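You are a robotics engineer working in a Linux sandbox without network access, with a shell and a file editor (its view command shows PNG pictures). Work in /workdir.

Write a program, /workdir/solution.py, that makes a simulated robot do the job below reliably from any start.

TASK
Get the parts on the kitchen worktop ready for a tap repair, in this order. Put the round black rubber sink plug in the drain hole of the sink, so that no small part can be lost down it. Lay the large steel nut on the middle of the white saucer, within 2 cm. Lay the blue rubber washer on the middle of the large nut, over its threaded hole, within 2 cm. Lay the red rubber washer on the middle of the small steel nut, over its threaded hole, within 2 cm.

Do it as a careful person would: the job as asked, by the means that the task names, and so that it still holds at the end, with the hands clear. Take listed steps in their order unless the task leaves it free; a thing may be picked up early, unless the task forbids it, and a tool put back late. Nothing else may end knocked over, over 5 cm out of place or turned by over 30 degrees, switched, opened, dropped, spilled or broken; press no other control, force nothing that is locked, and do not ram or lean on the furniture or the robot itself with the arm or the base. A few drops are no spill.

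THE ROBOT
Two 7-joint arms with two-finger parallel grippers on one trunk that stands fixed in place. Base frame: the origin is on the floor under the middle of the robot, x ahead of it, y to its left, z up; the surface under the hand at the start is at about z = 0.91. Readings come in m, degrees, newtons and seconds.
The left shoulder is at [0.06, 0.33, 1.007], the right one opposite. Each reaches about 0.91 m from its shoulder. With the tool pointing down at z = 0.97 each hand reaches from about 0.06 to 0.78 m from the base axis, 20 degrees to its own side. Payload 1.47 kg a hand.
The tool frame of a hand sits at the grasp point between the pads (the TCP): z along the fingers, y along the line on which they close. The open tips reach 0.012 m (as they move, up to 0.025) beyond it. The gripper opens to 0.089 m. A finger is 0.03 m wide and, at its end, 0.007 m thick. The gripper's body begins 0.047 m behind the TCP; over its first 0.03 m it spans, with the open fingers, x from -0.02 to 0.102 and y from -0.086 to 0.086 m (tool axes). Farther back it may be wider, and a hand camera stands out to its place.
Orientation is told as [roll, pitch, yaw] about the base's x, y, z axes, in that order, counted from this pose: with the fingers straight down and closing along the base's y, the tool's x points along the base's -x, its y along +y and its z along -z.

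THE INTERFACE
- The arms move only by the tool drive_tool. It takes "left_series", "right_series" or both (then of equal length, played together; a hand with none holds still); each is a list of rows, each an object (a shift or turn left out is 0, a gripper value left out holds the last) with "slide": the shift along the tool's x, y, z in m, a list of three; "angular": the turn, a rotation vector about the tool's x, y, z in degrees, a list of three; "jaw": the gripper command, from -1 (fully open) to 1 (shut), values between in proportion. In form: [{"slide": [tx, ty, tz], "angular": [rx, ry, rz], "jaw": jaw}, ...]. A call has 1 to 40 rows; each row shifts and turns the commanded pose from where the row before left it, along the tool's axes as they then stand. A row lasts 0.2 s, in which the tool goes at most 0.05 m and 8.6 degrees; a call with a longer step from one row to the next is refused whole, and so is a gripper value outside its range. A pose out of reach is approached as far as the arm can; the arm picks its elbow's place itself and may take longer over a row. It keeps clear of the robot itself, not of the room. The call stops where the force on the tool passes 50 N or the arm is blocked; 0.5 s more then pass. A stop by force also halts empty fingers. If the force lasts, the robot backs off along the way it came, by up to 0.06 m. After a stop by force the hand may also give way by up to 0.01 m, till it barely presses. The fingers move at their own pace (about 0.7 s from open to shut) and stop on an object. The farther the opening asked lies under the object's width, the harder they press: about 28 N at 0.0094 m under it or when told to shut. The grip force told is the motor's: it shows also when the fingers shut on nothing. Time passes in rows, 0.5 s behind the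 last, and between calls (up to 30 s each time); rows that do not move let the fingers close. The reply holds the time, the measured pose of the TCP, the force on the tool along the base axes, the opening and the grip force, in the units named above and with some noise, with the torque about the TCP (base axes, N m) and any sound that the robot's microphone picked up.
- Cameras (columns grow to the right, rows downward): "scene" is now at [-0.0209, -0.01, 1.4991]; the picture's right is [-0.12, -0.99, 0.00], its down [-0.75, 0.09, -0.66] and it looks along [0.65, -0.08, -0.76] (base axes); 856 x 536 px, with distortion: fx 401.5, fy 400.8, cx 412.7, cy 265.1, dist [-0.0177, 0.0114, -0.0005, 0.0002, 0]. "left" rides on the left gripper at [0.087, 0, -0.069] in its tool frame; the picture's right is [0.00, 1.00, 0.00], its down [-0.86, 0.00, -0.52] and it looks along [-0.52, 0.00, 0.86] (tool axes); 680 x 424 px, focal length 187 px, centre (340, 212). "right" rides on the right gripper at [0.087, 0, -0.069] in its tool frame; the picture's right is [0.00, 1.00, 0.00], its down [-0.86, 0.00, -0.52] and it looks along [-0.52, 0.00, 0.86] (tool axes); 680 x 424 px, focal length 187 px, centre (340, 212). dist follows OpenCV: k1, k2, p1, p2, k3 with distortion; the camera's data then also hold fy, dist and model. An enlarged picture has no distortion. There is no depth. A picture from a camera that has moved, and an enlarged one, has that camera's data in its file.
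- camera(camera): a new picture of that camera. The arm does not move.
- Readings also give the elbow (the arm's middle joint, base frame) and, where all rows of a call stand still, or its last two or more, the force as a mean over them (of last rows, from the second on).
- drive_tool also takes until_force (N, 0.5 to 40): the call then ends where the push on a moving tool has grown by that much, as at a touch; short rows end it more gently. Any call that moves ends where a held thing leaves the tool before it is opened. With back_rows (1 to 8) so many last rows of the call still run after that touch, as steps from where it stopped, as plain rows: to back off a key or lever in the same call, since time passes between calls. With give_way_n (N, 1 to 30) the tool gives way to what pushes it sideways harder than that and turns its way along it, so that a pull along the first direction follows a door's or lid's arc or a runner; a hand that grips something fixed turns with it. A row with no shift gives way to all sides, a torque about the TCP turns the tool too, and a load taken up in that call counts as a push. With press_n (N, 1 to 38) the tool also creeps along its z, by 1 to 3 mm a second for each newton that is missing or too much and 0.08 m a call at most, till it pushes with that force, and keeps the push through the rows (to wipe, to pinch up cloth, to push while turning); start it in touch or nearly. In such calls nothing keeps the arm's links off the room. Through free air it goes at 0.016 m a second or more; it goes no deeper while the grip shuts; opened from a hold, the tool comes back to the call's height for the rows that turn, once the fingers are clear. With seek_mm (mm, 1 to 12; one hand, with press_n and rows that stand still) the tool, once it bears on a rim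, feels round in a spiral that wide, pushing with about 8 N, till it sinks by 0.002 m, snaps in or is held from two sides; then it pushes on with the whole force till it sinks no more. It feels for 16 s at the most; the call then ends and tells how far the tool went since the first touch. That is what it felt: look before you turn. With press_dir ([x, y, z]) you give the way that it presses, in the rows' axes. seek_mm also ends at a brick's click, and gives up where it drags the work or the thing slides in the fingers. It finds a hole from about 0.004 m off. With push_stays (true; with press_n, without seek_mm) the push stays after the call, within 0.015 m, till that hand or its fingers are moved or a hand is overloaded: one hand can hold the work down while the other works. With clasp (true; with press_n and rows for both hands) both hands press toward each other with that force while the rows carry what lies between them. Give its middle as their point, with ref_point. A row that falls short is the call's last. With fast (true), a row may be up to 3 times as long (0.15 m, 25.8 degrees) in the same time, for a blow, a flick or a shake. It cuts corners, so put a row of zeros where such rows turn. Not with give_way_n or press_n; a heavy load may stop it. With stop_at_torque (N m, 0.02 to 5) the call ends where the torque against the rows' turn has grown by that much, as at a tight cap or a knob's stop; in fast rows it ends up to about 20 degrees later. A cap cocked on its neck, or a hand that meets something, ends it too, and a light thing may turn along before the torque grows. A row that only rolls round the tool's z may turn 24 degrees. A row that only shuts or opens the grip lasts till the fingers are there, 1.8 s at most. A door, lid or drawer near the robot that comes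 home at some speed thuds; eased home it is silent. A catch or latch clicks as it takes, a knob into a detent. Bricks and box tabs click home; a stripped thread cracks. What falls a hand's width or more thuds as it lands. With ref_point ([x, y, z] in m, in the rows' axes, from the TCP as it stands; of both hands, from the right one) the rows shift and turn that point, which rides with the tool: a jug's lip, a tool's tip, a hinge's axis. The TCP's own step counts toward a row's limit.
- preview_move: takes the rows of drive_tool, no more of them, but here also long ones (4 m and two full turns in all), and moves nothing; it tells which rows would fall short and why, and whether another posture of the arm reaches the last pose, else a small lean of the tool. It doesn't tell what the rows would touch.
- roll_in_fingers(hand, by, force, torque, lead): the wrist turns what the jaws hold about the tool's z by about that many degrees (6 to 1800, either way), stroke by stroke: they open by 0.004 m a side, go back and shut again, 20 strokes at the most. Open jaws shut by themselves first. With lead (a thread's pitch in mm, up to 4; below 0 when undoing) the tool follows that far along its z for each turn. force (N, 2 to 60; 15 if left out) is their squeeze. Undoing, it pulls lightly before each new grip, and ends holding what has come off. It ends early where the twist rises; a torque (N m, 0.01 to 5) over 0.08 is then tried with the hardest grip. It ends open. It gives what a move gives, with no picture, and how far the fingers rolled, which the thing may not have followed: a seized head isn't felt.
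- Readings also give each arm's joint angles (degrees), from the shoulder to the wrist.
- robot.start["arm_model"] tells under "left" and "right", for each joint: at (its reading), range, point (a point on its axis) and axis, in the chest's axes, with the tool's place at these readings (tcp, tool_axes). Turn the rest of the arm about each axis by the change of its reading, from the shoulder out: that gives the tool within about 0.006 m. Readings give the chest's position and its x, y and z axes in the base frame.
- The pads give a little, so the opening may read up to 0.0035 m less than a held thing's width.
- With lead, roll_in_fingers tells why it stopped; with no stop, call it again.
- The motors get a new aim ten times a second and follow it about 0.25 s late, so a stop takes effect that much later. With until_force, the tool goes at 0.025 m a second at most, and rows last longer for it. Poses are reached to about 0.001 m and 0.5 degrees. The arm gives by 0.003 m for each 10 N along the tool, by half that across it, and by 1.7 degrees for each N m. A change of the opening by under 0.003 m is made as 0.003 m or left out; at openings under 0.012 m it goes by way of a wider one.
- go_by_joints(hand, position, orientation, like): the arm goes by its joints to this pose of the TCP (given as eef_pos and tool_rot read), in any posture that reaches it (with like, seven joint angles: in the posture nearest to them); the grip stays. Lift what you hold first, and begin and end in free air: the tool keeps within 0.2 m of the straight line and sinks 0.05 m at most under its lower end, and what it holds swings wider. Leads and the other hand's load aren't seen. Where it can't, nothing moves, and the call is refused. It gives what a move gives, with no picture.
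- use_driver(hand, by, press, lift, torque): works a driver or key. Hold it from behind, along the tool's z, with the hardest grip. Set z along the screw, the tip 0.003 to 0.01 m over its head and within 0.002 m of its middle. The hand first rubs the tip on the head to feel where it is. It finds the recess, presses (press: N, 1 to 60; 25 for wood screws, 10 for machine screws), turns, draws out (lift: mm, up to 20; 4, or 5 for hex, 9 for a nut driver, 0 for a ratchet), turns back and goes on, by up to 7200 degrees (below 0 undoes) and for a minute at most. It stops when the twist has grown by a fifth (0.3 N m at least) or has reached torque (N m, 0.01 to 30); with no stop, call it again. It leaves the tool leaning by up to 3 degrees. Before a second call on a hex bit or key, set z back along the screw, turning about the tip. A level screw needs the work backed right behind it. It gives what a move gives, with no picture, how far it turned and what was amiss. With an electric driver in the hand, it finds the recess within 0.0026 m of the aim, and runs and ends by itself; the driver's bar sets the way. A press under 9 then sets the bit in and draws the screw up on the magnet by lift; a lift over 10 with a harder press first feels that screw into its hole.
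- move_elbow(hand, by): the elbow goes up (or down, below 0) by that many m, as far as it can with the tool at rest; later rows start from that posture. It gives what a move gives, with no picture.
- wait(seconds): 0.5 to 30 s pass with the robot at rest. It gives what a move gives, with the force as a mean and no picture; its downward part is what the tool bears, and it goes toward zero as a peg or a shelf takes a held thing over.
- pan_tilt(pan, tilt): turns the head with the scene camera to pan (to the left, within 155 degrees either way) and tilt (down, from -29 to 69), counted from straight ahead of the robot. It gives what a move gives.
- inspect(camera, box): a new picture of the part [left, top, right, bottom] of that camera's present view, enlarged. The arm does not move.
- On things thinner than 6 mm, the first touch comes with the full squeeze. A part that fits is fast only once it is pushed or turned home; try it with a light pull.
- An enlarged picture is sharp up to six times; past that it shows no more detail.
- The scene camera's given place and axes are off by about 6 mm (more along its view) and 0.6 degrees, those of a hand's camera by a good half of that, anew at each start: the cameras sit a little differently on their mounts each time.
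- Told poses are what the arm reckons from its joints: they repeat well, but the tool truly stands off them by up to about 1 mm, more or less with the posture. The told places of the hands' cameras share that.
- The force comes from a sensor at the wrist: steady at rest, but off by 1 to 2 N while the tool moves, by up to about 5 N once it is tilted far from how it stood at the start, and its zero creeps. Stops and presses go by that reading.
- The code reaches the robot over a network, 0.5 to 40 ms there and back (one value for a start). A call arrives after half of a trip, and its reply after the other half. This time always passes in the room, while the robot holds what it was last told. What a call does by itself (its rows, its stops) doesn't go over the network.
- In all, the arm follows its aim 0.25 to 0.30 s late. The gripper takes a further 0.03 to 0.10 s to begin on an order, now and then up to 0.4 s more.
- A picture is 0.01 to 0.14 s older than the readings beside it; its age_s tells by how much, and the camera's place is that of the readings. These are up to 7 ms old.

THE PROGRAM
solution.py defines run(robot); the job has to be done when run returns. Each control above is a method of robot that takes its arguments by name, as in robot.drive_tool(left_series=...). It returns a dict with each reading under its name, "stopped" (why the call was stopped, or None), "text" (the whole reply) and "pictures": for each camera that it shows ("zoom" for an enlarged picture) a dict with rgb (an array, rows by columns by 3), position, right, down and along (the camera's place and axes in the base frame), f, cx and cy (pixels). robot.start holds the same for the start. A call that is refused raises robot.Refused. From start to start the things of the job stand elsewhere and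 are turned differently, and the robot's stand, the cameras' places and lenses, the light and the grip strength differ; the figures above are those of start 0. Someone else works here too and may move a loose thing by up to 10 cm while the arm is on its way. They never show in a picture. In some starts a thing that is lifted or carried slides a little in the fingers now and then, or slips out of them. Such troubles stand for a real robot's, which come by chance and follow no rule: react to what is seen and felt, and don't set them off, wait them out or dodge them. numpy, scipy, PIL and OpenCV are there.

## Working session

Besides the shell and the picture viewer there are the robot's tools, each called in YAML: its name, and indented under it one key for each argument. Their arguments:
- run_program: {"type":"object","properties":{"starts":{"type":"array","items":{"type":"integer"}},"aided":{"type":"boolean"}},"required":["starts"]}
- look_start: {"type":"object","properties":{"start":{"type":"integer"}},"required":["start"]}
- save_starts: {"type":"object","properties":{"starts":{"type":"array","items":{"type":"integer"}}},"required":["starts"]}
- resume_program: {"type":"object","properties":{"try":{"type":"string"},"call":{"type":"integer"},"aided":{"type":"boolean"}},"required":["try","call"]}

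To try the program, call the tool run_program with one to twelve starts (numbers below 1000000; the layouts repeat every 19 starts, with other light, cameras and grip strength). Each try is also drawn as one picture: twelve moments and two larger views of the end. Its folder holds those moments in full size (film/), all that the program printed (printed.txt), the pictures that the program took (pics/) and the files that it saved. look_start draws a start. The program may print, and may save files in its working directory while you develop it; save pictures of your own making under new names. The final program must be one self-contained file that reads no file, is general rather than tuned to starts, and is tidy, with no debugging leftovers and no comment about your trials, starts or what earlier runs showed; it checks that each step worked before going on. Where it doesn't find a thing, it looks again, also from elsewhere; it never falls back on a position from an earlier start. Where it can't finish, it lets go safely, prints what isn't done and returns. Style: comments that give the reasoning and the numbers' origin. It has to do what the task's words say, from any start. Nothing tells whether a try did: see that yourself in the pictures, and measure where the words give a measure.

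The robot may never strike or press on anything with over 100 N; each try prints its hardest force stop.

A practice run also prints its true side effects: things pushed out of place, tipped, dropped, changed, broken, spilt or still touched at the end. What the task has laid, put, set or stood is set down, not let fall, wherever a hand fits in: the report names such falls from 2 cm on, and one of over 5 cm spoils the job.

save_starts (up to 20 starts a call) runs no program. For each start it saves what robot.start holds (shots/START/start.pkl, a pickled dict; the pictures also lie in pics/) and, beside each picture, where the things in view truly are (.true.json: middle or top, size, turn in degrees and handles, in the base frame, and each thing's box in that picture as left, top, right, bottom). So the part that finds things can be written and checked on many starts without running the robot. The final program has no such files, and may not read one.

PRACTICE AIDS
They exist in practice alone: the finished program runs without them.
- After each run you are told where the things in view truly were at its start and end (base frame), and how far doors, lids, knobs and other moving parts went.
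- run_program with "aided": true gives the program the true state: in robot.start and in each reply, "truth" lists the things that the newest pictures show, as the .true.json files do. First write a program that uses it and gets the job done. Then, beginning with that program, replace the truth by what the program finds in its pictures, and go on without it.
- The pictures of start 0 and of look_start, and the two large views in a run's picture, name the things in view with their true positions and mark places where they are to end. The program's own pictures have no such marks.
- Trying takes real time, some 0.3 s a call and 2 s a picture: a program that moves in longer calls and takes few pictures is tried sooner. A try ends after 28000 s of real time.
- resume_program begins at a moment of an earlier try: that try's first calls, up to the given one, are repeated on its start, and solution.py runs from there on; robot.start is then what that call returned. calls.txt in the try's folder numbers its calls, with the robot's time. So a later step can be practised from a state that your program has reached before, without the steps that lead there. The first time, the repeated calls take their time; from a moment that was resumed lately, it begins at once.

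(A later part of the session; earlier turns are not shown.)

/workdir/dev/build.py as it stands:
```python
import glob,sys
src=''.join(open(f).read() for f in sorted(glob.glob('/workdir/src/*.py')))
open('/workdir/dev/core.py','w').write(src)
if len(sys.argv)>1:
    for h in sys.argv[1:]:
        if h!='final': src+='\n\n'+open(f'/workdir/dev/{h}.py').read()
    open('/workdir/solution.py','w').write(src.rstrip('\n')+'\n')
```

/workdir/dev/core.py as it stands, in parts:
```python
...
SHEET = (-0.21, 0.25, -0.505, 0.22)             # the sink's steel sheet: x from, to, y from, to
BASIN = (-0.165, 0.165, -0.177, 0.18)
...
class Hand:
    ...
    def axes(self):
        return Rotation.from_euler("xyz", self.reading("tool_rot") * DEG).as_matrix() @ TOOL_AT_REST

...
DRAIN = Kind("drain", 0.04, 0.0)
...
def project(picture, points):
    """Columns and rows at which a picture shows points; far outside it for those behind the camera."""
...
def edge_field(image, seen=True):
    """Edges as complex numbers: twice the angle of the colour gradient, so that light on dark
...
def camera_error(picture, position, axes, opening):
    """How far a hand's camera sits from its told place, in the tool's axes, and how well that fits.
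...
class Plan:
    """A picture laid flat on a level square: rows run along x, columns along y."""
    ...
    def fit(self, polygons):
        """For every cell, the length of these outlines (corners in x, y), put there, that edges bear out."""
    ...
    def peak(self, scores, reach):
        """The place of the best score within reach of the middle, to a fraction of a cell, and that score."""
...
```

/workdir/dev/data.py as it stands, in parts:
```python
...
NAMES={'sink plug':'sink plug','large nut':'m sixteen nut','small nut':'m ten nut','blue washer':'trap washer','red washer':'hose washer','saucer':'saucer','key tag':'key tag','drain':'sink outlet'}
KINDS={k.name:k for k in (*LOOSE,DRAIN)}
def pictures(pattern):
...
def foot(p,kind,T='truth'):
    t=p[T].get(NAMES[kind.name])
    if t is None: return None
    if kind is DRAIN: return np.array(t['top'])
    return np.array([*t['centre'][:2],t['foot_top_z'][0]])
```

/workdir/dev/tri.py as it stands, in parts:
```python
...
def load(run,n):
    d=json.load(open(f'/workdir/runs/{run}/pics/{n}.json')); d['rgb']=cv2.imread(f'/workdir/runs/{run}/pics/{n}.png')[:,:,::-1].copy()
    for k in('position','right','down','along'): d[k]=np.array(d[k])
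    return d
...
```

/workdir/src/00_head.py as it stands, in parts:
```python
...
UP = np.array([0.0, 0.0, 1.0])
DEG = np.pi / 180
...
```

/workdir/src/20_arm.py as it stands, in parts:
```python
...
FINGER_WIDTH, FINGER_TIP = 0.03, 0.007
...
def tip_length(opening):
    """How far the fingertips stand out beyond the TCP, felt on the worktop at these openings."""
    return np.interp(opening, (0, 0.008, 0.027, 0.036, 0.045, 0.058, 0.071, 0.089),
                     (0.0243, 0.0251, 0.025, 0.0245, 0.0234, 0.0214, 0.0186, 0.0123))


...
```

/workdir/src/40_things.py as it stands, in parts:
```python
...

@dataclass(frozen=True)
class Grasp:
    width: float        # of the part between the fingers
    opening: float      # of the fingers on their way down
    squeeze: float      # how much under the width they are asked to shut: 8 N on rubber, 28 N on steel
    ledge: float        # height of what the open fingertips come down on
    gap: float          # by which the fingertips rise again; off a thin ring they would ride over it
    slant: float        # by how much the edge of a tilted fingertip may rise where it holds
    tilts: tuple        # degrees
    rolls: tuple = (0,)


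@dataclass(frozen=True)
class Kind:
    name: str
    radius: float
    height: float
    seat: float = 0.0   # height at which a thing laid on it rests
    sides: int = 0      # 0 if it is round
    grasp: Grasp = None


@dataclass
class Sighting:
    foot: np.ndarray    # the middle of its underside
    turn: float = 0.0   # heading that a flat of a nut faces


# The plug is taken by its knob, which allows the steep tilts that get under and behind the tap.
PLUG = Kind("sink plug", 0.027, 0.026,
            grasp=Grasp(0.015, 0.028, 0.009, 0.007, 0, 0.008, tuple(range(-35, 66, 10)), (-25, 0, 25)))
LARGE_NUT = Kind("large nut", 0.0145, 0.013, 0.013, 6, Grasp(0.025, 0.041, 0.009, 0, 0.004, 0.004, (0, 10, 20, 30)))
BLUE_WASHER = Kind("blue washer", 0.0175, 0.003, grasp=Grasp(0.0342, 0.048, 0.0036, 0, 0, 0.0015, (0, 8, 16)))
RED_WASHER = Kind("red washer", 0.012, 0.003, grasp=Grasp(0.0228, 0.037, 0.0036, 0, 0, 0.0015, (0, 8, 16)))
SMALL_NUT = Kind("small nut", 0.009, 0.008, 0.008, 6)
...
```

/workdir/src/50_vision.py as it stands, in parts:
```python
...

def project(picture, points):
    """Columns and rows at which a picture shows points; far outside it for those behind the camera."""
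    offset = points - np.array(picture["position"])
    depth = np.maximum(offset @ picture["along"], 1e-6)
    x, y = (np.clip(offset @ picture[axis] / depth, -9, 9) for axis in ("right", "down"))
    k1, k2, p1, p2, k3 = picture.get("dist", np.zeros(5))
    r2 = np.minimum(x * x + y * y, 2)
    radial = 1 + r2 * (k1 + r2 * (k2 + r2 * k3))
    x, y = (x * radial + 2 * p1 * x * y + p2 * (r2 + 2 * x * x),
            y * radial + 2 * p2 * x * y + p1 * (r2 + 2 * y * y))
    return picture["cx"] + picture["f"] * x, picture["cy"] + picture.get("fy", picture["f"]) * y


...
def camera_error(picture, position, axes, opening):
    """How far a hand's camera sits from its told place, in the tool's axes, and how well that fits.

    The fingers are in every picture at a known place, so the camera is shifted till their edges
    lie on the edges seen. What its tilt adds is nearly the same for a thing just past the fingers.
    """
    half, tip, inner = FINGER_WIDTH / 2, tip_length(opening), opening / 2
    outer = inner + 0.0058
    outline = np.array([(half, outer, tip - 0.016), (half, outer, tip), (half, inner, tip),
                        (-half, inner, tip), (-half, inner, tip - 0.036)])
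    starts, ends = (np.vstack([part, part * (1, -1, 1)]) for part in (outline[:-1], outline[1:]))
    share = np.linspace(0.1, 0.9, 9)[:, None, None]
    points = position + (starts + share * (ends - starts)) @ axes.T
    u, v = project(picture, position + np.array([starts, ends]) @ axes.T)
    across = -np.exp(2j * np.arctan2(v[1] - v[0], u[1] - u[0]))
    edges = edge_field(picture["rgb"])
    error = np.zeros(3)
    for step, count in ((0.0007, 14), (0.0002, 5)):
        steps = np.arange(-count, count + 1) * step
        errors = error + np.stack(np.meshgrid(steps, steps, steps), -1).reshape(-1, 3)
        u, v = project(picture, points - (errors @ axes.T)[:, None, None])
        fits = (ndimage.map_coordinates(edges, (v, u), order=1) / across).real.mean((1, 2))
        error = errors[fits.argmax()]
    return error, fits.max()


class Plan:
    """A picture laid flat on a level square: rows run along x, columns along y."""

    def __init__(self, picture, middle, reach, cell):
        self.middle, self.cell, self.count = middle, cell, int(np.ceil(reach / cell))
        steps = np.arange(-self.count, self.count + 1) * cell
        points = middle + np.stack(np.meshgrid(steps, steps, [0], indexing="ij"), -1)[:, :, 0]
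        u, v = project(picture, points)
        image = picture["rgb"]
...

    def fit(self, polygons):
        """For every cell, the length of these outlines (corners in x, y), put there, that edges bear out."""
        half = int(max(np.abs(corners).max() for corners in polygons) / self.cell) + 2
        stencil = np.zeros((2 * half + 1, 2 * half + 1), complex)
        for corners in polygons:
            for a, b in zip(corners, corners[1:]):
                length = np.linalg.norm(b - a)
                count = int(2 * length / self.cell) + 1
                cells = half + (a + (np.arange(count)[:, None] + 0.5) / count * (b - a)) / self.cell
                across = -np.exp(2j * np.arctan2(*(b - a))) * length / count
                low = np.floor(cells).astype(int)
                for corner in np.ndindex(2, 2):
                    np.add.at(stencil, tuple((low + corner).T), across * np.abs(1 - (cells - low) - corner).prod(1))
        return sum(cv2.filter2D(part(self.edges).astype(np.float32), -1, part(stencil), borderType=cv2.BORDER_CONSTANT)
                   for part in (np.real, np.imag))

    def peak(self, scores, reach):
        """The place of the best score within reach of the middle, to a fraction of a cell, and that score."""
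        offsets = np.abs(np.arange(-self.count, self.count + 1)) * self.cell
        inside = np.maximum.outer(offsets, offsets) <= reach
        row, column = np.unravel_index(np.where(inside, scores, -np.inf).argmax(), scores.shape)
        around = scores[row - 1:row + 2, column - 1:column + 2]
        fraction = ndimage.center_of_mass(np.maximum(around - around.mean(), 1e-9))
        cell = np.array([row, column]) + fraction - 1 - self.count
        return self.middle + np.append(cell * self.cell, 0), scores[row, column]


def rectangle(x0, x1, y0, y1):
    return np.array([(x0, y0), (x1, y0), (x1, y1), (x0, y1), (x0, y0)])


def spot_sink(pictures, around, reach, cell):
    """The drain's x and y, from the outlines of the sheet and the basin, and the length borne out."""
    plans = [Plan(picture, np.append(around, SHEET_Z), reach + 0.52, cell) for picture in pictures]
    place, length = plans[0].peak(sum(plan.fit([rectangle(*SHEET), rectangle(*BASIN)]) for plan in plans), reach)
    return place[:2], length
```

View /workdir/dev/t.png

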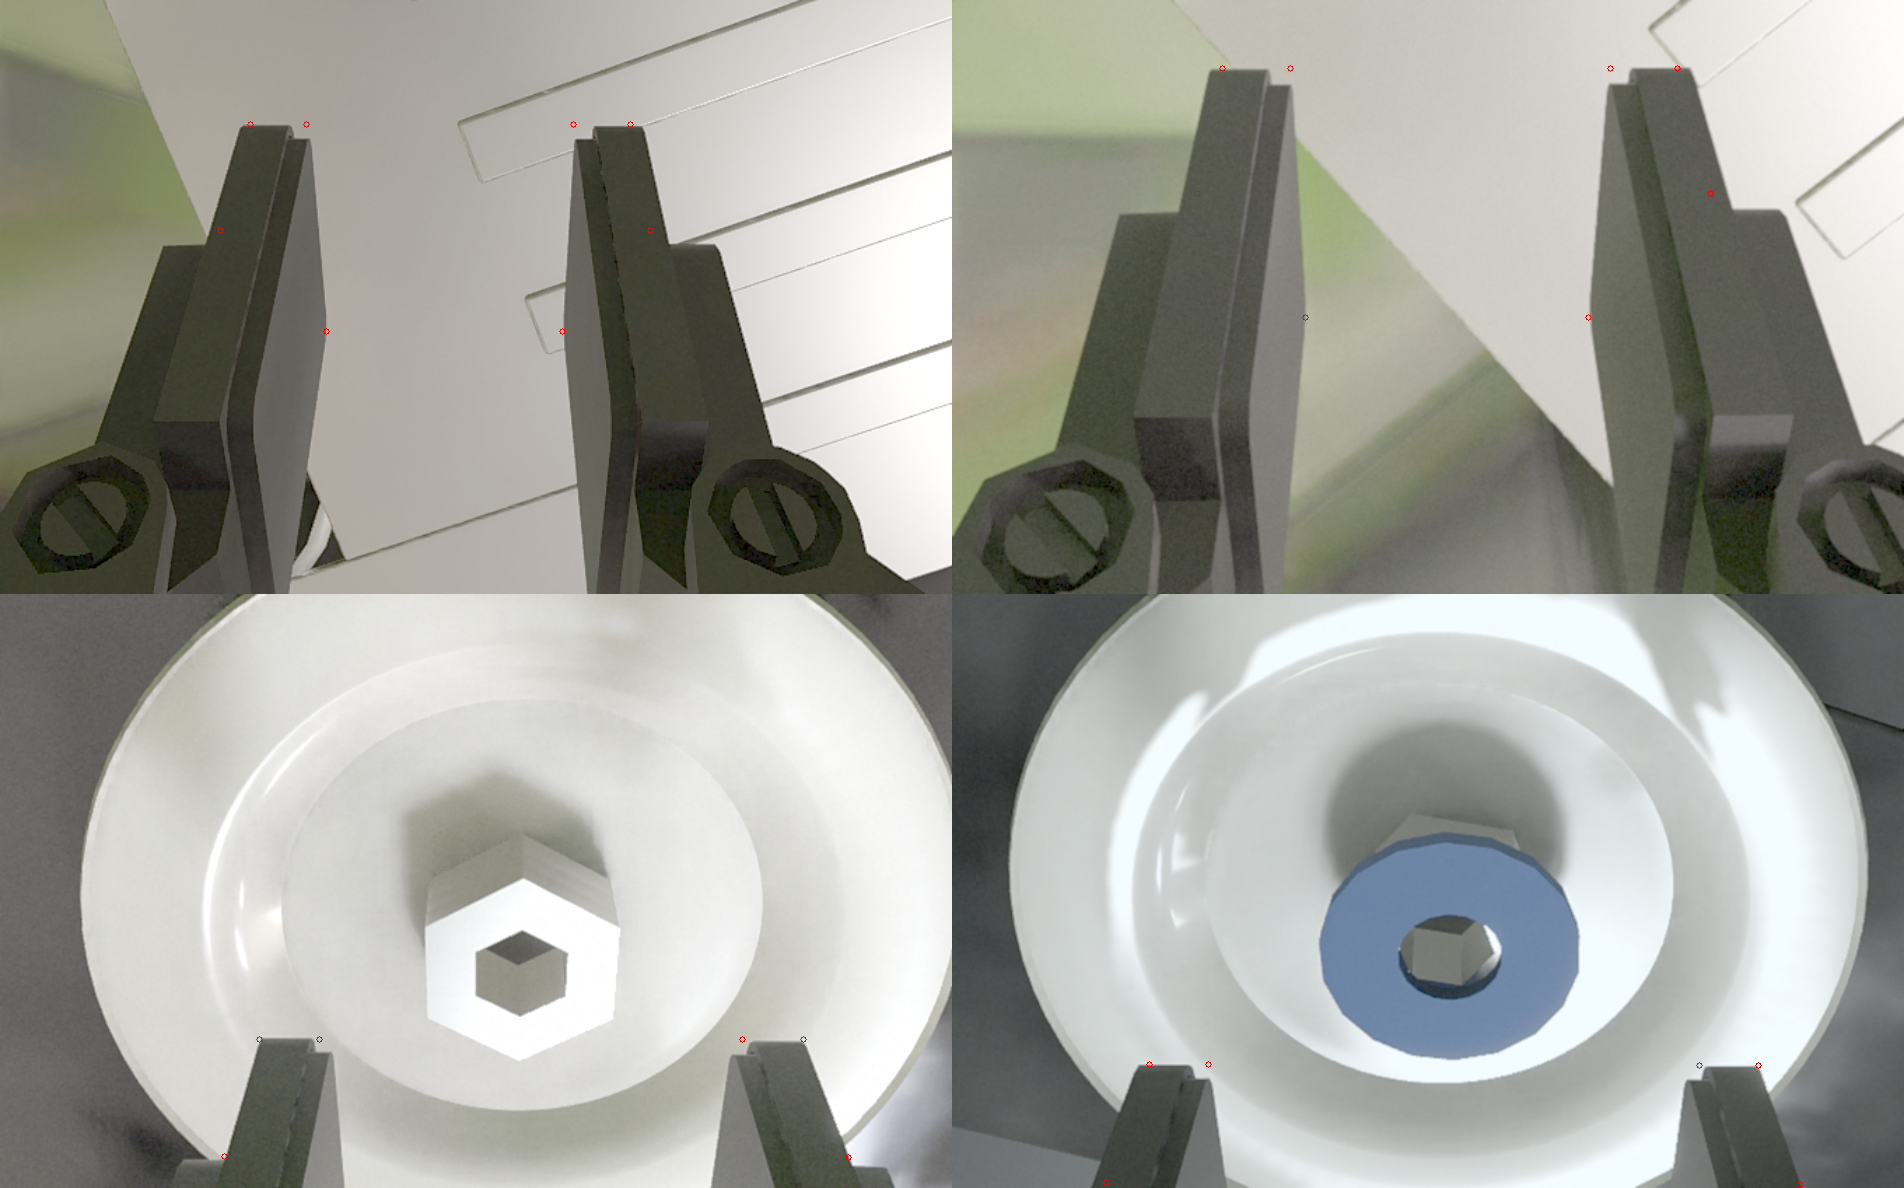

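```bash
cd /workdir && cat > dev/x.py <<'E'
import sys; sys.path.insert(0,'dev')
from data import *
from scipy.optimize import minimize
P=[p for p in pictures('01[24]') if p['cam']!='scene' and p['f']>400 and not p['holding'] and p['id'][-3:] in('014','016')]
def segs(w,q):
    half,tip,inner=FINGER_WIDTH/2,tip_length(w),w/2
    t,pad,xr,zr,yr,yr2=q
    o=inner+t; i=inner+pad
    S=[((half,inner+.0025,tip),(half,o-.0005,tip)),((half,o,tip-.001),(half,o,tip-.016)),
       ((half-.001,i,tip-.001),(-half+.001,i,tip-.001)),((-half+.001,i,tip-.001),(-half+.001,i,tip-.036)),
       ((xr,o+.0015,tip-zr),(xr,inner+yr-.0005,tip-zr)),((xr,inner+yr,tip-zr),(xr,inner+yr2,tip-zr-.02))]
    S=np.array(S); return np.vstack([S,S*(1,-1,1)])
def score(p,e,q,each=False):
    S=segs(p['w'],q); share=np.linspace(.1,.9,9)[:,None,None]
    pts=p['tcp']+(S[:,0]+share*(S[:,1]-S[:,0])-e)@p['axes'].T
    u,v=project(p,pts); across=-np.exp(2j*np.arctan2(v[-1]-v[0],u[-1]-u[0]))
    f=(ndimage.map_coordinates(p['E'],(v,u),order=1)/across).real
    return f.mean(0) if each else f.mean()
q=np.array([.007,0,.006,.012,.0125,.0125])
for p in P:
    p['E0']=edge_field(p['rgb']); p['e']=camera_error(p,p['tcp'],p['axes'],p['w'])[0]
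for blur in(4,2,1,0):
    for p in P: p['E']=ndimage.gaussian_filter(p['E0'],blur)
    for it in range(2):
        for p in P: p['e']=minimize(lambda e:-score(p,e/1000,q),p['e']*1000,method='Nelder-Mead',options=dict(initial_simplex=p['e']*1000+np.vstack([np.zeros(3),np.eye(3)]),xatol=.02)).x/1000
        q=minimize(lambda q:-sum(score(p,p['e'],q/1000) for p in P),q*1000,method='Nelder-Mead',options=dict(initial_simplex=q*1000+np.vstack([np.zeros(6),np.eye(6)]),xatol=.02,maxfev=400)).x/1000
    print(blur,q*1000,np.mean([score(p,p['e'],q,True) for p in P],0).round(2))
for p in P: print(p['id'],p['w'],p['e']*1000,score(p,p['e'],q))
ims=[]
for p in P[:4]:
    im=cv2.resize((255*(p['rgb']/255)**0.45).astype('u1')[:,:,::-1],None,fx=1.4,fy=1.4)
    u,v=project(p,p['tcp']+(segs(p['w'],q)-p['e'])@p['axes'].T)
    for a,b in zip(u,v): cv2.line(im,(int(a[0]*1.4),int(b[0]*1.4)),(int(a[1]*1.4),int(b[1]*1.4)),(0,0,255),1)
    ims.append(im)
cv2.imwrite('dev/t.png',np.vstack([np.hstack(ims[:2]),np.hstack(ims[2:])]))
E
python3 dev/x.py
```

```text
4 [ 7.0294 -0.0768 11.8765 14.3028 12.1722 12.3896] [0.3  0.26 0.26 0.22 0.35 0.26 0.29 0.26 0.28 0.23 0.29 0.25]
2 [ 7.0472 -0.1308 10.6156 12.9643 12.7172 12.8151] [0.51 0.48 0.45 0.37 0.5  0.48 0.52 0.47 0.48 0.36 0.48 0.46]
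1 [ 7.0548 -0.1328  9.9232 12.226  12.9719 13.0518] [0.69 0.71 0.65 0.54 0.63 0.7  0.75 0.71 0.72 0.51 0.69 0.71]
0 [ 7.0608 -0.1298  9.8182 12.1188 13.0092 13.0966] [0.84 0.89 0.83 0.68 0.79 0.88 0.91 0.9  0.91 0.63 0.84 0.9 ]
012__18/014 0.0277 [ 0.5845 -2.1036 -1.3091] 0.8163782734690309
014_190/014 0.0276 [2.8475 1.5346 3.0893] 0.668325200150637
014_191/014 0.0276 [2.1039 0.2594 4.5822] 0.8122583946624465
014_192/014 0.0276 [ 0.6718 -0.0062  4.903 ] 0.8585921417166597
014_193/016 0.0276 [-0.2436  1.8363  2.9038] 0.860345433913651
014_194/014 0.0275 [-0.4192  1.2555 -0.1189] 0.8627278256555512
014_195/014 0.0275 [-0.614  -0.4394 -0.8577] 0.8750358993412105
014_196/014 0.0275 [-3.2601  0.9443  1.2284] 0.8797027815764861
014_197/014 0.0275 [0.5004 3.5638 0.1636] 0.8761568144785509
014_198/014 0.0276 [ 3.4811 -0.5007  1.0782] 0.8343460289033333
014_199/014 0.0275 [ 0.3682 -1.4129 -2.5041] 0.8452377546644939
```

View /workdir/dev/t.png

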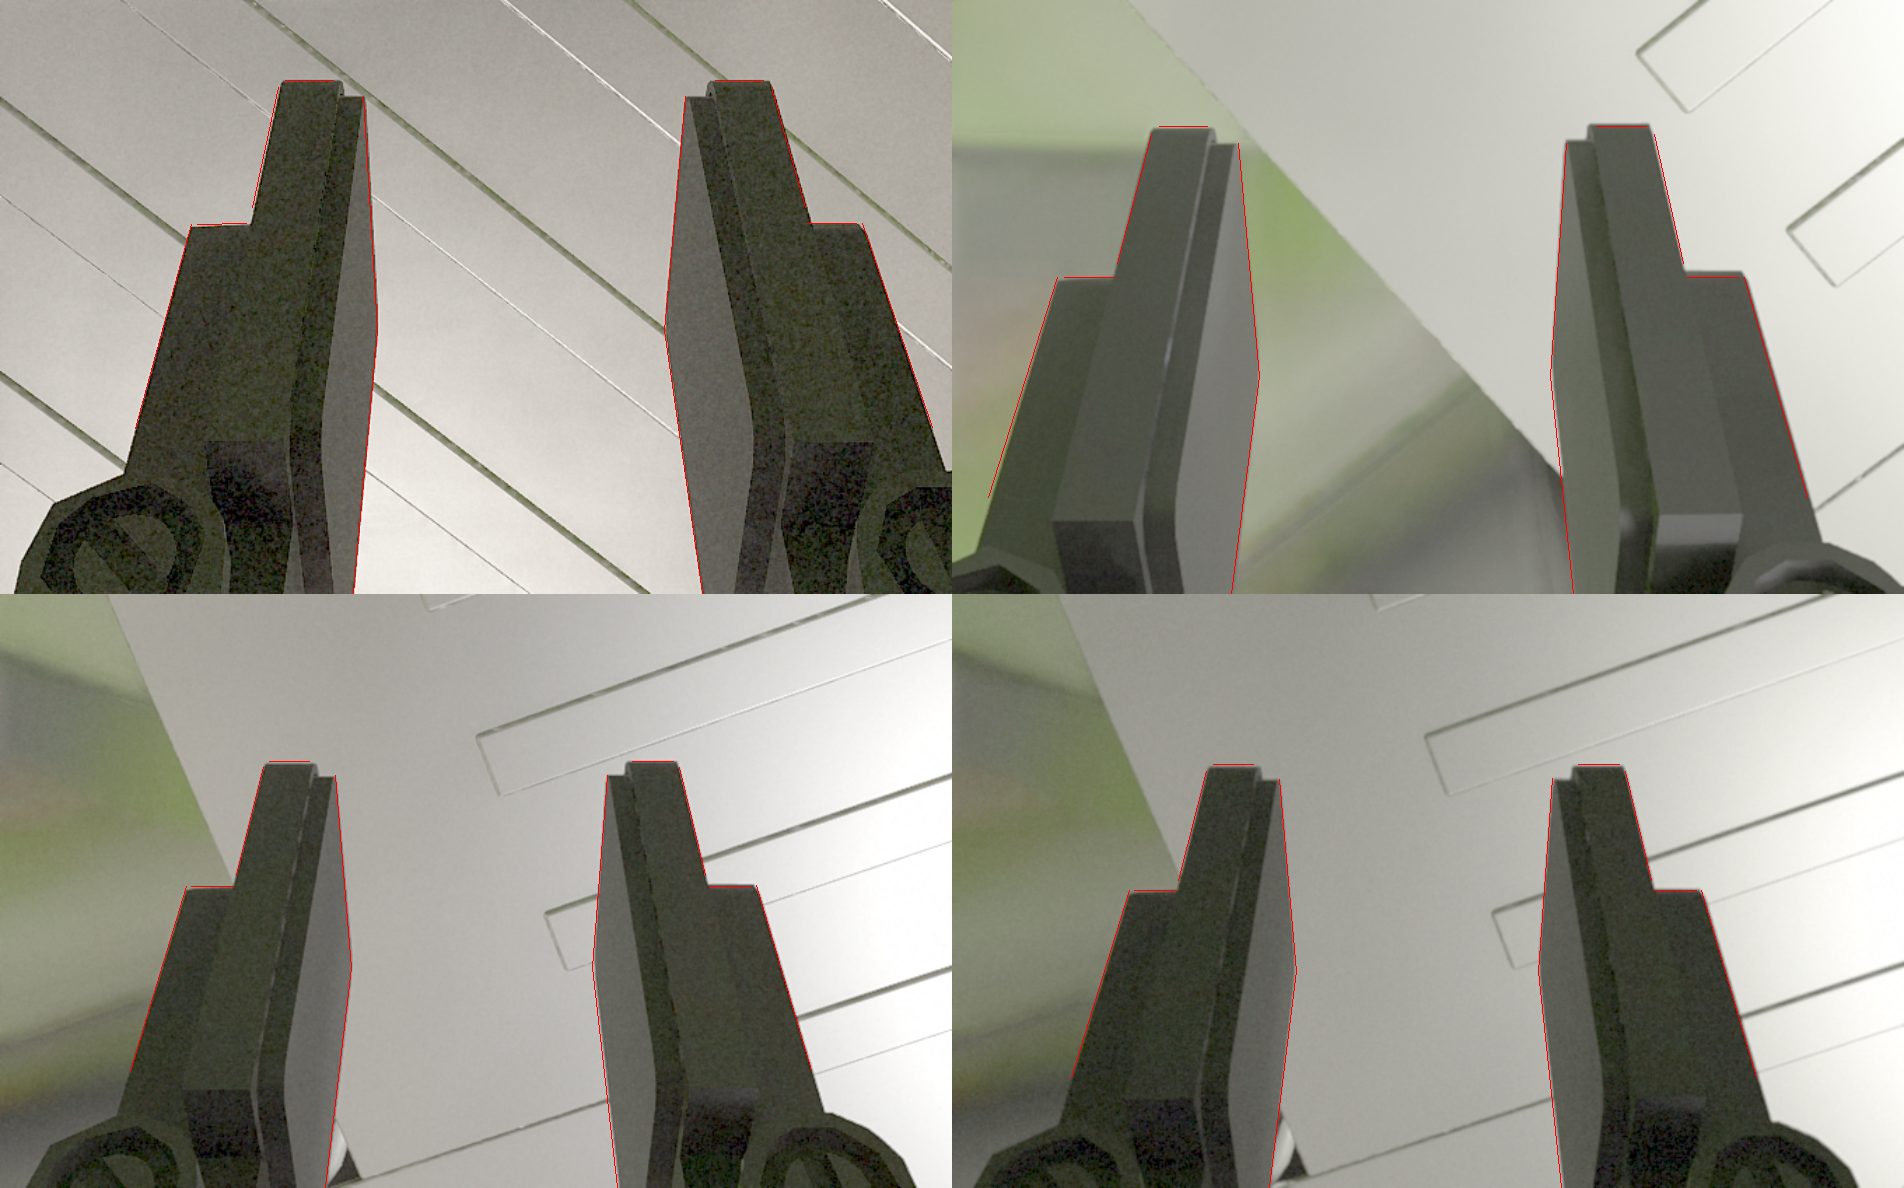

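```bash
cd /workdir && python3 - <<'E'
s=open('src/50_vision.py').read()
a=s.index("    half, tip, inner = FINGER_WIDTH / 2, tip_length(opening), opening / 2")
b=s.index("class Plan:")
s=s[:a]+'''    lines = FINGER_EDGES + (0, opening / 2, tip_length(opening))
    starts, ends = np.vstack([lines, lines * (1, -1, 1)]).swapaxes(0, 1)
    points = position + np.linspace(starts, ends, 9) @ axes.T
    u, v = project(picture, points)
    across = -np.exp(2j * np.arctan2(v[-1] - v[0], u[-1] - u[0]))
    sharp = edge_field(picture["rgb"])
    error = np.zeros(3)
    for step, count, blur in ((0.0007, 12, 2), (0.00015, 8, 0)):
        steps = np.arange(-count, count + 1) * step
        errors = error + np.stack(np.meshgrid(steps, steps, steps), -1).reshape(-1, 3)
        u, v = project(picture, points - (errors @ axes.T)[:, None, None])
        edges = ndimage.map_coordinates(ndimage.gaussian_filter(sharp, blur), (v, u), order=1)
        fits = (edges / across).real.mean((1, 2))
        error = errors[fits.argmax()]
    return error, fits.max()


'''+s[b:]
s=s.replace('''def project(picture, points):''','''FINGER_EDGES = np.array([                       # in the tool's axes, from the middle of the pad's end
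    [(0.015, 0.0025, 0), (0.015, 0.0065, 0)], [(0.015, 0.007, -0.001), (0.015, 0.007, -0.016)],     # blade
    [(0.014, 0, -0.001), (-0.014, 0, -0.001)], [(-0.014, 0, -0.001), (-0.014, 0, -0.036)],          # pad
    [(0.01, 0.0085, -0.012), (0.01, 0.0125, -0.012)], [(0.01, 0.013, -0.013), (0.01, 0.013, -0.03)],  # rib
])


def project(picture, points):''',1)
open('src/50_vision.py','w').write(s)
E
python3 dev/build.py; cat > dev/x.py <<'E'
import sys; sys.path.insert(0,'dev')
from data import *
import collections
res=collections.defaultdict(list);C={}
for p in pictures('01[24]'):
    if p['cam']!='scene' and p['f']>400 and not p['holding']:
        e,f=camera_error(p,p['tcp'],p['axes'],p['w'])
        res[p['id'][:7],p['cam']].append((p['id'][-3:],(e*1000).round(1),round(f,2),p['w']))
for k,v in res.items():
    print(k,' | '.join(f'{e[0]} {e[1]} {e[2]} {f:.2f}' for a,e,f,w in v[:7])); C[k]=max(v,key=lambda a:a[2])[1]/1000
pickle.dump(C,open('dev/cal.pkl','wb'))
E
python3 dev/x.py
```

```text
('012__18', 'left') 0.6 -2.1 -1.1 0.55 | 0.6 -2.5 -1.1 0.39 | 0.6 -2.6 -1.2 0.38 | -0.2 -2.1 -0.9 0.37 | -0.5 -2.4 -0.4 0.42 | -0.2 -2.7 -0.4 0.39 | 0.2 -2.0 -1.6 0.22
('014_190', 'left') 2.8 1.6 2.6 0.55 | 1.8 2.8 4.4 0.58 | 2.0 2.8 3.8 0.58 | 2.0 2.6 2.6 0.47
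('014_190', 'right') -1.7 1.1 5.9 0.27 | -1.8 1.0 6.0 0.26 | -1.8 1.0 5.9 0.31 | -1.7 0.6 5.9 0.29 | -1.7 0.7 5.8 0.28 | -2.2 1.0 5.4 0.30 | -2.0 1.1 6.4 0.28
('014_191', 'left') 2.1 0.3 4.8 0.70 | 1.6 -0.3 4.8 0.24 | 1.6 -0.3 4.8 0.24 | 1.8 0.2 4.2 0.34
('014_191', 'right') -2.9 -2.9 2.9 0.37 | -2.9 -3.4 2.9 0.38 | -2.6 -3.2 2.9 0.36 | -3.4 -3.1 3.3 0.36 | -3.4 -3.1 3.4 0.34 | -2.4 -3.1 2.1 0.32 | -3.5 -3.4 2.9 0.36
('014_192', 'left') 0.7 0.0 5.0 0.82 | -0.2 1.1 4.5 0.67 | -0.2 1.0 4.6 0.68 | 0.4 0.2 4.7 0.44
('014_192', 'right') -5.2 -1.6 8.2 0.33 | -5.1 -1.7 8.0 0.35 | -5.2 -1.6 8.4 0.29 | -5.2 -2.4 7.8 0.29 | -5.1 -2.2 7.5 0.29 | -4.8 -1.8 7.6 0.32 | -4.6 -1.7 8.2 0.41
('014_193', 'left') -0.3 1.8 3.2 0.74 | -1.8 2.2 3.6 0.50 | -1.8 2.2 3.6 0.52 | -0.3 2.1 3.2 0.49
('014_193', 'right') -1.2 1.6 2.6 0.30 | -1.3 1.6 2.6 0.28 | -1.0 2.0 2.6 0.40 | -1.0 2.0 2.4 0.39 | -0.8 1.4 2.6 0.39 | -0.6 1.8 2.4 0.38 | -1.2 1.7 2.9 0.40
('014_194', 'left') -0.4 1.2 0.1 0.77 | -0.2 2.2 0.8 0.51 | -0.5 2.5 0.9 0.52 | 0.0 2.4 0.4 0.50 | -1.7 1.0 -0.8 0.34 | -1.4 1.0 -0.5 0.34 | -1.7 0.8 0.2 0.28
('014_195', 'left') -0.6 -0.4 -0.7 0.71 | -0.7 -0.8 -0.8 0.43 | -0.8 -0.6 -0.6 0.44 | -0.3 -1.6 -0.6 0.44
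('014_195', 'right') -0.7 -2.6 7.2 0.26 | -0.8 -2.6 7.0 0.25 | 0.0 -2.6 6.2 0.27 | -0.3 -2.8 6.8 0.29 | -0.3 -2.8 6.3 0.29 | 0.8 -2.4 4.9 0.27 | -0.3 -2.9 7.3 0.28
('014_196', 'left') -3.1 1.0 1.2 0.74 | -8.9 8.7 -8.2 0.10 | -7.8 9.2 -9.6 0.09 | -7.6 6.1 -6.4 0.07 | -8.3 7.9 2.2 0.10 | -6.6 9.2 2.5 0.08 | -6.8 9.3 2.8 0.08
('014_197', 'left') 0.6 3.5 0.3 0.73
('014_197', 'right') -2.4 -3.5 3.3 0.52 | -2.4 -3.5 3.3 0.53 | -2.2 -4.4 2.9 0.37 | -2.6 -4.2 3.4 0.33 | -2.9 -4.2 3.2 0.33 | -3.1 -4.2 3.6 0.34 | -2.9 -4.0 3.4 0.34
('014_198', 'left') 3.5 -0.6 1.2 0.75 | 2.9 -1.6 1.4 0.65 | 2.9 -1.6 1.2 0.66 | 3.4 -0.7 1.8 0.50
('014_198', 'right') 2.6 1.4 3.1 0.29 | 2.8 1.4 2.9 0.30 | 2.5 1.4 2.9 0.31 | 3.1 0.8 2.4 0.29 | 2.6 1.4 2.7 0.29 | 2.5 1.6 2.6 0.28 | 1.9 0.8 3.3 0.24
('014_199', 'left') 0.4 -1.4 -2.5 0.71 | 0.2 -1.6 -3.1 0.32 | 0.4 -1.6 -3.0 0.59 | 0.0 -1.6 -2.8 0.56 | -0.2 -1.2 -2.6 0.59
('014_199', 'right') 1.4 0.2 2.4 0.26 | 1.7 0.2 2.3 0.26 | 2.2 0.6 1.8 0.32 | 2.0 1.0 1.4 0.23 | 1.9 0.8 1.2 0.22 | 2.1 0.7 1.8 0.30 | 2.2 0.3 1.8 0.25
```

```bash
cd /workdir && cat >> dev/data.py <<'E'
def calibrated(pattern):
    C=pickle.load(open('/workdir/dev/cal.pkl','rb'))
    for p in pictures(pattern):
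        if (p['id'][:7],p['cam']) in C: p['position']=p['position']+p['axes']@C[p['id'][:7],p['cam']]
        yield p
def poly(r,sides,turn=0):
    n=sides or 32; a=turn+(np.arange(n+1)+.5)*2*np.pi/n
    return r/(np.cos(np.pi/n) if sides else 1)*np.column_stack([np.cos(a),np.sin(a)])
E
cat > dev/x.py <<'E'
import sys; sys.path.insert(0,'dev')
from data import *
P=[p for p in calibrated('01[24]') if p['cam']!='scene' and p['f']>300]
G={'sink plug':[(.027,.007),(.0075,.026)],'large nut':[(.0125,.013),(.006,.013)],'small nut':[(.008,.008),(.0037,.008)],'blue washer':[(.0175,.003),(.0068,.003)],'red washer':[(.0117,.003),(.0047,.003)],'saucer':[(.06,.018),(.034,.0045)],'drain':[(.04,0),(.024,0)]}
for n,rings in G.items():
    k=KINDS[n]
    for r,z in rings:
        out=[]
        for p in P:
            if not any(q[1]==n and q[3]==.03 for q in p['queries']): continue
            f=foot(p,k,'T' if k is DRAIN else 'truth')
            if f is None: continue
            t=p['T'][NAMES[n]]['yaw']*DEG; cell=max(r/50,.0002)
            pl=Plan(p,f+z*UP,r*1.3+.008,cell); best=None
            for s in np.arange(.85,1.15,.01):
                pos,sc=pl.peak(pl.fit([poly(r*s,k.sides,t)]),.005); sc/=2*np.pi*r*s
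                if best is None or sc>best[0]: best=(sc,r*s,*(pos-f)[:2],*(((pos-f)*(1,1,0))@p['axes'])[:2])
            out.append(best)
        out=np.array(out); out=out[out[:,0]>.3]*(1,1000,1000,1000,1000,1000)
        print(n,r,z,len(out),'med',np.median(out,0).round(2),'sd',out.std(0).round(2),'min',out[:,0].min().round(2))
E
python3 dev/x.py
```

```text
sink plug 0.027 0.007 44 med [ 0.75 25.65  1.32 -0.    1.33  0.12] sd [0.07 0.15 0.85 1.08 0.76 0.84] min 0.67
sink plug 0.0075 0.026 44 med [0.83 7.65 1.29 0.01 1.53 0.16] sd [0.08 0.19 0.98 1.07 0.77 0.86] min 0.49
large nut 0.0125 0.013 50 med [ 0.87 12.63  0.85 -0.11  0.91  0.07] sd [0.18 0.09 0.49 1.1  0.71 0.75] min 0.41
large nut 0.006 0.013 50 med [ 1.    5.97  0.83 -0.07  0.94  0.07] sd [0.04 0.05 0.49 1.1  0.71 0.76] min 0.9
small nut 0.008 0.008 20 med [ 1.01  7.96  0.52 -0.29  0.75  0.25] sd [0.02 0.05 0.46 0.87 0.57 0.66] min 0.97
small nut 0.0037 0.008 20 med [ 1.    3.63  0.52 -0.28  0.74  0.24] sd [0.01 0.05 0.46 0.87 0.56 0.67] min 0.97
blue washer 0.0175 0.003 34 med [ 0.87 17.5   0.92 -0.07  1.07  0.2 ] sd [0.03 0.11 0.5  0.87 0.62 0.61] min 0.78
blue washer 0.0068 0.003 34 med [ 0.89  6.9   0.9  -0.1   1.07  0.27] sd [0.05 0.05 0.47 0.82 0.56 0.59] min 0.74
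red washer 0.0117 0.003 40 med [ 0.89 11.82  0.62 -0.7   1.07  0.19] sd [0.1  0.09 0.55 0.89 0.61 0.78] min 0.32
red washer 0.0047 0.003 39 med [ 0.89  4.56  0.68 -0.85  1.08  0.27] sd [0.04 0.04 0.49 0.87 0.59 0.74] min 0.74
saucer 0.06 0.018 21 med [ 0.67 57.    2.33  0.41  2.82 -0.2 ] sd [0.06 0.43 1.26 1.24 1.28 0.83] min 0.39
saucer 0.034 0.0045 21 med [ 0.67 34.34  0.27 -0.16  0.26  0.22] sd [0.06 0.17 0.38 1.09 0.55 1.01] min 0.43
drain 0.04 0 22 med [ 0.51 34.    1.04 -0.53  0.96  0.41] sd [0.05 0.11 1.03 1.09 0.88 1.41] min 0.44
drain 0.024 0 22 med [ 0.75 20.64  0.31  0.27  0.41 -0.2 ] sd [0.03 0.11 0.97 1.09 0.72 1.2 ] min 0.71
```

```bash
cd /workdir && python3 - <<'E'
s=open('src/40_things.py').read()
a=s.index("@dataclass(frozen=True)\nclass Kind:")
b=s.index("LOOSE = ")
s=s[:a]+'''@dataclass(frozen=True)
class Kind:
    name: str
    radius: float
    height: float
    outlines: tuple     # the level outlines by which it is known: distance from its axis, height
    colour: str = ""
    sides: int = 0      # 0 if it is round
    seat: float = 0.0   # height at which a thing laid on it rests
    grasp: Grasp = None


@dataclass
class Sighting:
    foot: np.ndarray    # the middle of its underside
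    turn: float = 0.0   # heading that a flat of a nut faces


# The plug is taken by its knob, which allows the steep tilts that get under and behind the tap.
PLUG = Kind("sink plug", 0.027, 0.026, ((0.026, 0.005), (0.0076, 0.0245)), "black",
            grasp=Grasp(0.015, 0.028, 0.009, 0.007, 0, 0.008, tuple(range(-35, 66, 10)), (-25, 0, 25)))
LARGE_NUT = Kind("large nut", 0.0145, 0.013, ((0.0126, 0.0125), (0.006, 0.0125)), sides=6, seat=0.013,
                 grasp=Grasp(0.025, 0.041, 0.009, 0, 0.004, 0.004, (0, 10, 20, 30)))
SMALL_NUT = Kind("small nut", 0.009, 0.008, ((0.008, 0.0075), (0.0036, 0.0075)), sides=6, seat=0.008)
BLUE_WASHER = Kind("blue washer", 0.0175, 0.003, ((0.0175, 0.002), (0.0069, 0.002)), "blue",
                   grasp=Grasp(0.0342, 0.048, 0.0036, 0, 0, 0.0015, (0, 8, 16)))
RED_WASHER = Kind("red washer", 0.012, 0.003, ((0.0118, 0.002), (0.0046, 0.002)), "red",
                  grasp=Grasp(0.0228, 0.037, 0.0036, 0, 0, 0.0015, (0, 8, 16)))
SAUCER = Kind("saucer", 0.06, 0.018, ((0.0585, 0.0145), (0.0343, 0.0045)), seat=0.0045)
DRAIN = Kind("drain", 0.035, 0.0, ((0.0343, 0.0), (0.0207, 0.0)))
# The key tag is no part of the job, but the fingers must miss it.
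KEY_TAG = Kind("key tag", 0.016, 0.003, ((0.016, 0.002),), "green")

'''+s[b:]
open('src/40_things.py','w').write(s)
E
cat > dev/v.py <<'E'
import sys; sys.path.insert(0,'/workdir/dev')
from data import *
def outline(distance, sides, turn):
    count = sides or 40
    angles = turn + (np.arange(count + 1) + 0.5) * 2 * np.pi / count
    return distance / np.cos(np.pi / count) * np.column_stack([np.cos(angles), np.sin(angles)])
def match(picture,kind,around,reach,cell,turns,scales):
    plans=[Plan(picture,around+z*UP,reach+1.1*kind.radius+4*cell,cell) for _,z in kind.outlines]
    shapes=[(t,s) for t in turns for s in scales]
    fits=np.array([[pl.fit([outline(r*s,kind.sides,t)])/(6.5*r*s) for pl,(r,_) in zip(plans,kind.outlines)] for t,s in shapes])
    return plans,shapes,fits
def cands(picture,kind,around,reach,n=3):
    pixel=np.linalg.norm(around-picture['position'])/picture['f']
    cell=max(kind.radius/16,0.7*pixel)
    turns=np.arange(0,60,10)*DEG if kind.sides else [0]
    plans,shapes,fits=match(picture,kind,around,reach,cell,turns,[1])
    sc=fits.mean(1); best=sc.max(0); out=[]
    for _ in range(n):
        place,s=plans[0].peak(best,reach)
        i,j=(np.round((place-around)[:2]/cell)+plans[0].count).astype(int)
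        turn=shapes[sc[:,i,j].argmax()][0]
        best[max(i-5,0):i+6,max(j-5,0):j+7]=-1
        place[2]=around[2]
        fine=max(kind.radius/40,0.7*pixel)
        pl,sh,f=match(picture,kind,place,2*cell,fine,turn+np.arange(-6,7,3)*DEG if kind.sides else [0],np.arange(.96,1.041,.02))
        m=f.mean(1); pk=[pl[0].peak(x,2*cell) for x in m]; b=np.argmax([x[1] for x in pk]); pos=pk[b][0]
        i,j=(np.round((pos-place)[:2]/fine)+pl[0].count).astype(int); pos[2]=around[2]
        r0,r1=kind.outlines[0][0],(kind.outlines[1][0] if len(kind.outlines)>1 else 0)
        ring=pos+np.column_stack([outline((r0*.6+r1*.4),0,0),np.full(41,kind.outlines[0][1])]); u,v=project(picture,ring)
        col=np.median([ndimage.map_coordinates(picture['rgb'][...,c],(v,u),order=0,mode='nearest') for c in range(3)],axis=1)
        out.append(dict(pos=pos,coarse=s,fine=pk[b][1],parts=f[b,:,i,j],turn=sh[b][0],scale=sh[b][1],col=col,px=kind.radius/pixel))
    return out
if __name__=='__main__':
    R=[]
    for p in calibrated(sys.argv[1]):
        if p['id'][:7]=='014_196' and p['id'][-3:]>'050': continue
        done=set()
        for _,n,around,reach,_ in p['queries']:
            if reach<.02 or n in done: continue
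            done.add(n); k=KINDS[n]
            f=foot(p,k,'T' if k is DRAIN else 'truth')
            for c in cands(p,k,np.array(around),reach):
                c.update(id=p['id'],kind=n,reach=reach,cam=p['cam'],around=around,true=f,yaw=p['T'].get(NAMES[n],{}).get('yaw'),eye=p['position']); R.append(c)
    pickle.dump(R,open(sys.argv[2],'wb'))
E
python3 dev/build.py; export OMP_NUM_THREADS=1; time (python3 dev/v.py '014_start19[0-5]' /tmp/a.pkl & python3 dev/v.py '01[24]_start*[6-9]' /tmp/b.pkl; wait)
```

```text
Still running in the background as job /tmp/bash_jobs.1000/c5a55ab16ab1 (pid 3439).
```

```bash
ps aux | grep v.py | head; ls -la /tmp/*.pkl
```

```text
agent     3465  4.3  0.0   4320   360 ?        S    03:51   0:00 grep v.pyls: cannot access '/tmp/*.pkl': No such file or directory
```

```bash
cd /workdir && kill -- -$(cat /tmp/bash_jobs.1000/c5a55ab16ab1/pid); python3 - <<'E'
s=open('src/50_vision.py').read()
a=s.index("    def fit(self, polygons):")
b=s.index("    def peak(self")
s=s[:a]+'''    def fit(self, corners):
        """For every cell, the share of a polygon (corners in x, y), put there, that edges bear out."""
        sides = np.roll(corners, -1, 0) - corners
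        lengths = np.linalg.norm(sides, axis=1)
        count = int(2 * lengths.max() / self.cell) + 1
        half = int(np.abs(corners).max() / self.cell) + 2
        cells = half + (corners + (np.arange(count)[:, None, None] + 0.5) / count * sides) / self.cell
        across = -np.exp(2j * np.arctan2(*sides.T)) * lengths / lengths.sum() / count
        stencil, low = np.zeros((2 * half + 1, 2 * half + 1), complex), np.floor(cells).astype(int)
        for near in np.ndindex(2, 2):
            np.add.at(stencil, tuple((low + near).T), (across * np.abs(1 - (cells - low) - near).prod(2)).T)
        return sum(cv2.filter2D(part(self.edges).astype(np.float32), -1, part(stencil),
                                borderType=cv2.BORDER_CONSTANT) for part in (np.real, np.imag))

'''+s[b:]
s=s.replace("return np.array([(x0, y0), (x1, y0), (x1, y1), (x0, y1), (x0, y0)])","return np.array([(x0, y0), (x1, y0), (x1, y1), (x0, y1)])")
s=s.replace("sum(plan.fit([rectangle(*SHEET), rectangle(*BASIN)]) for plan in plans)","sum(2.37 * plan.fit(rectangle(*SHEET)) + 1.37 * plan.fit(rectangle(*BASIN)) for plan in plans)")
open('src/50_vision.py','w').write(s)
s=open('dev/v.py').read()
s=s.replace("np.arange(count + 1)","np.arange(count)").replace("pl.fit([outline(r*s,kind.sides,t)])/(6.5*r*s)","pl.fit(outline(r*s,kind.sides,t))").replace("f[b,:,i,j]","f[b,:,i,j].copy()").replace("np.full(41","np.full(40")
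open('dev/v.py','w').write(s)
E
python3 dev/build.py; export OMP_NUM_THREADS=1; time (timeout 500 python3 dev/v.py '014_start19[0-5]' /tmp/a.pkl & timeout 500 python3 dev/v.py '01[24]_start*[6-9]' /tmp/b.pkl; wait)
```

```text
Still running in the background as job /tmp/bash_jobs.1000/c09f1d5587c0 (pid 3482).
```

```bash
sleep 20; ps aux | grep v.py | head; ls -la /tmp/*.pkl; free -m; cat /tmp/bash_jobs.1000/c09f1d5587c0/stderr
```

```text
agent     3616  0.0  0.0   4320  2652 ?        S    04:07   0:00 grep v.py
-rw-r--r-- 1 agent agent  757259 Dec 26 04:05 /tmp/a.pkl
-rw-r--r-- 1 agent agent 1387227 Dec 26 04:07 /tmp/b.pkl
               total        used        free      shared  buff/cache   available
Mem:            3987         354        3433          13         416        3632
Swap:              0           0           0

real	3m52.679s
user	6m3.506s
sys	0m1.594s
```

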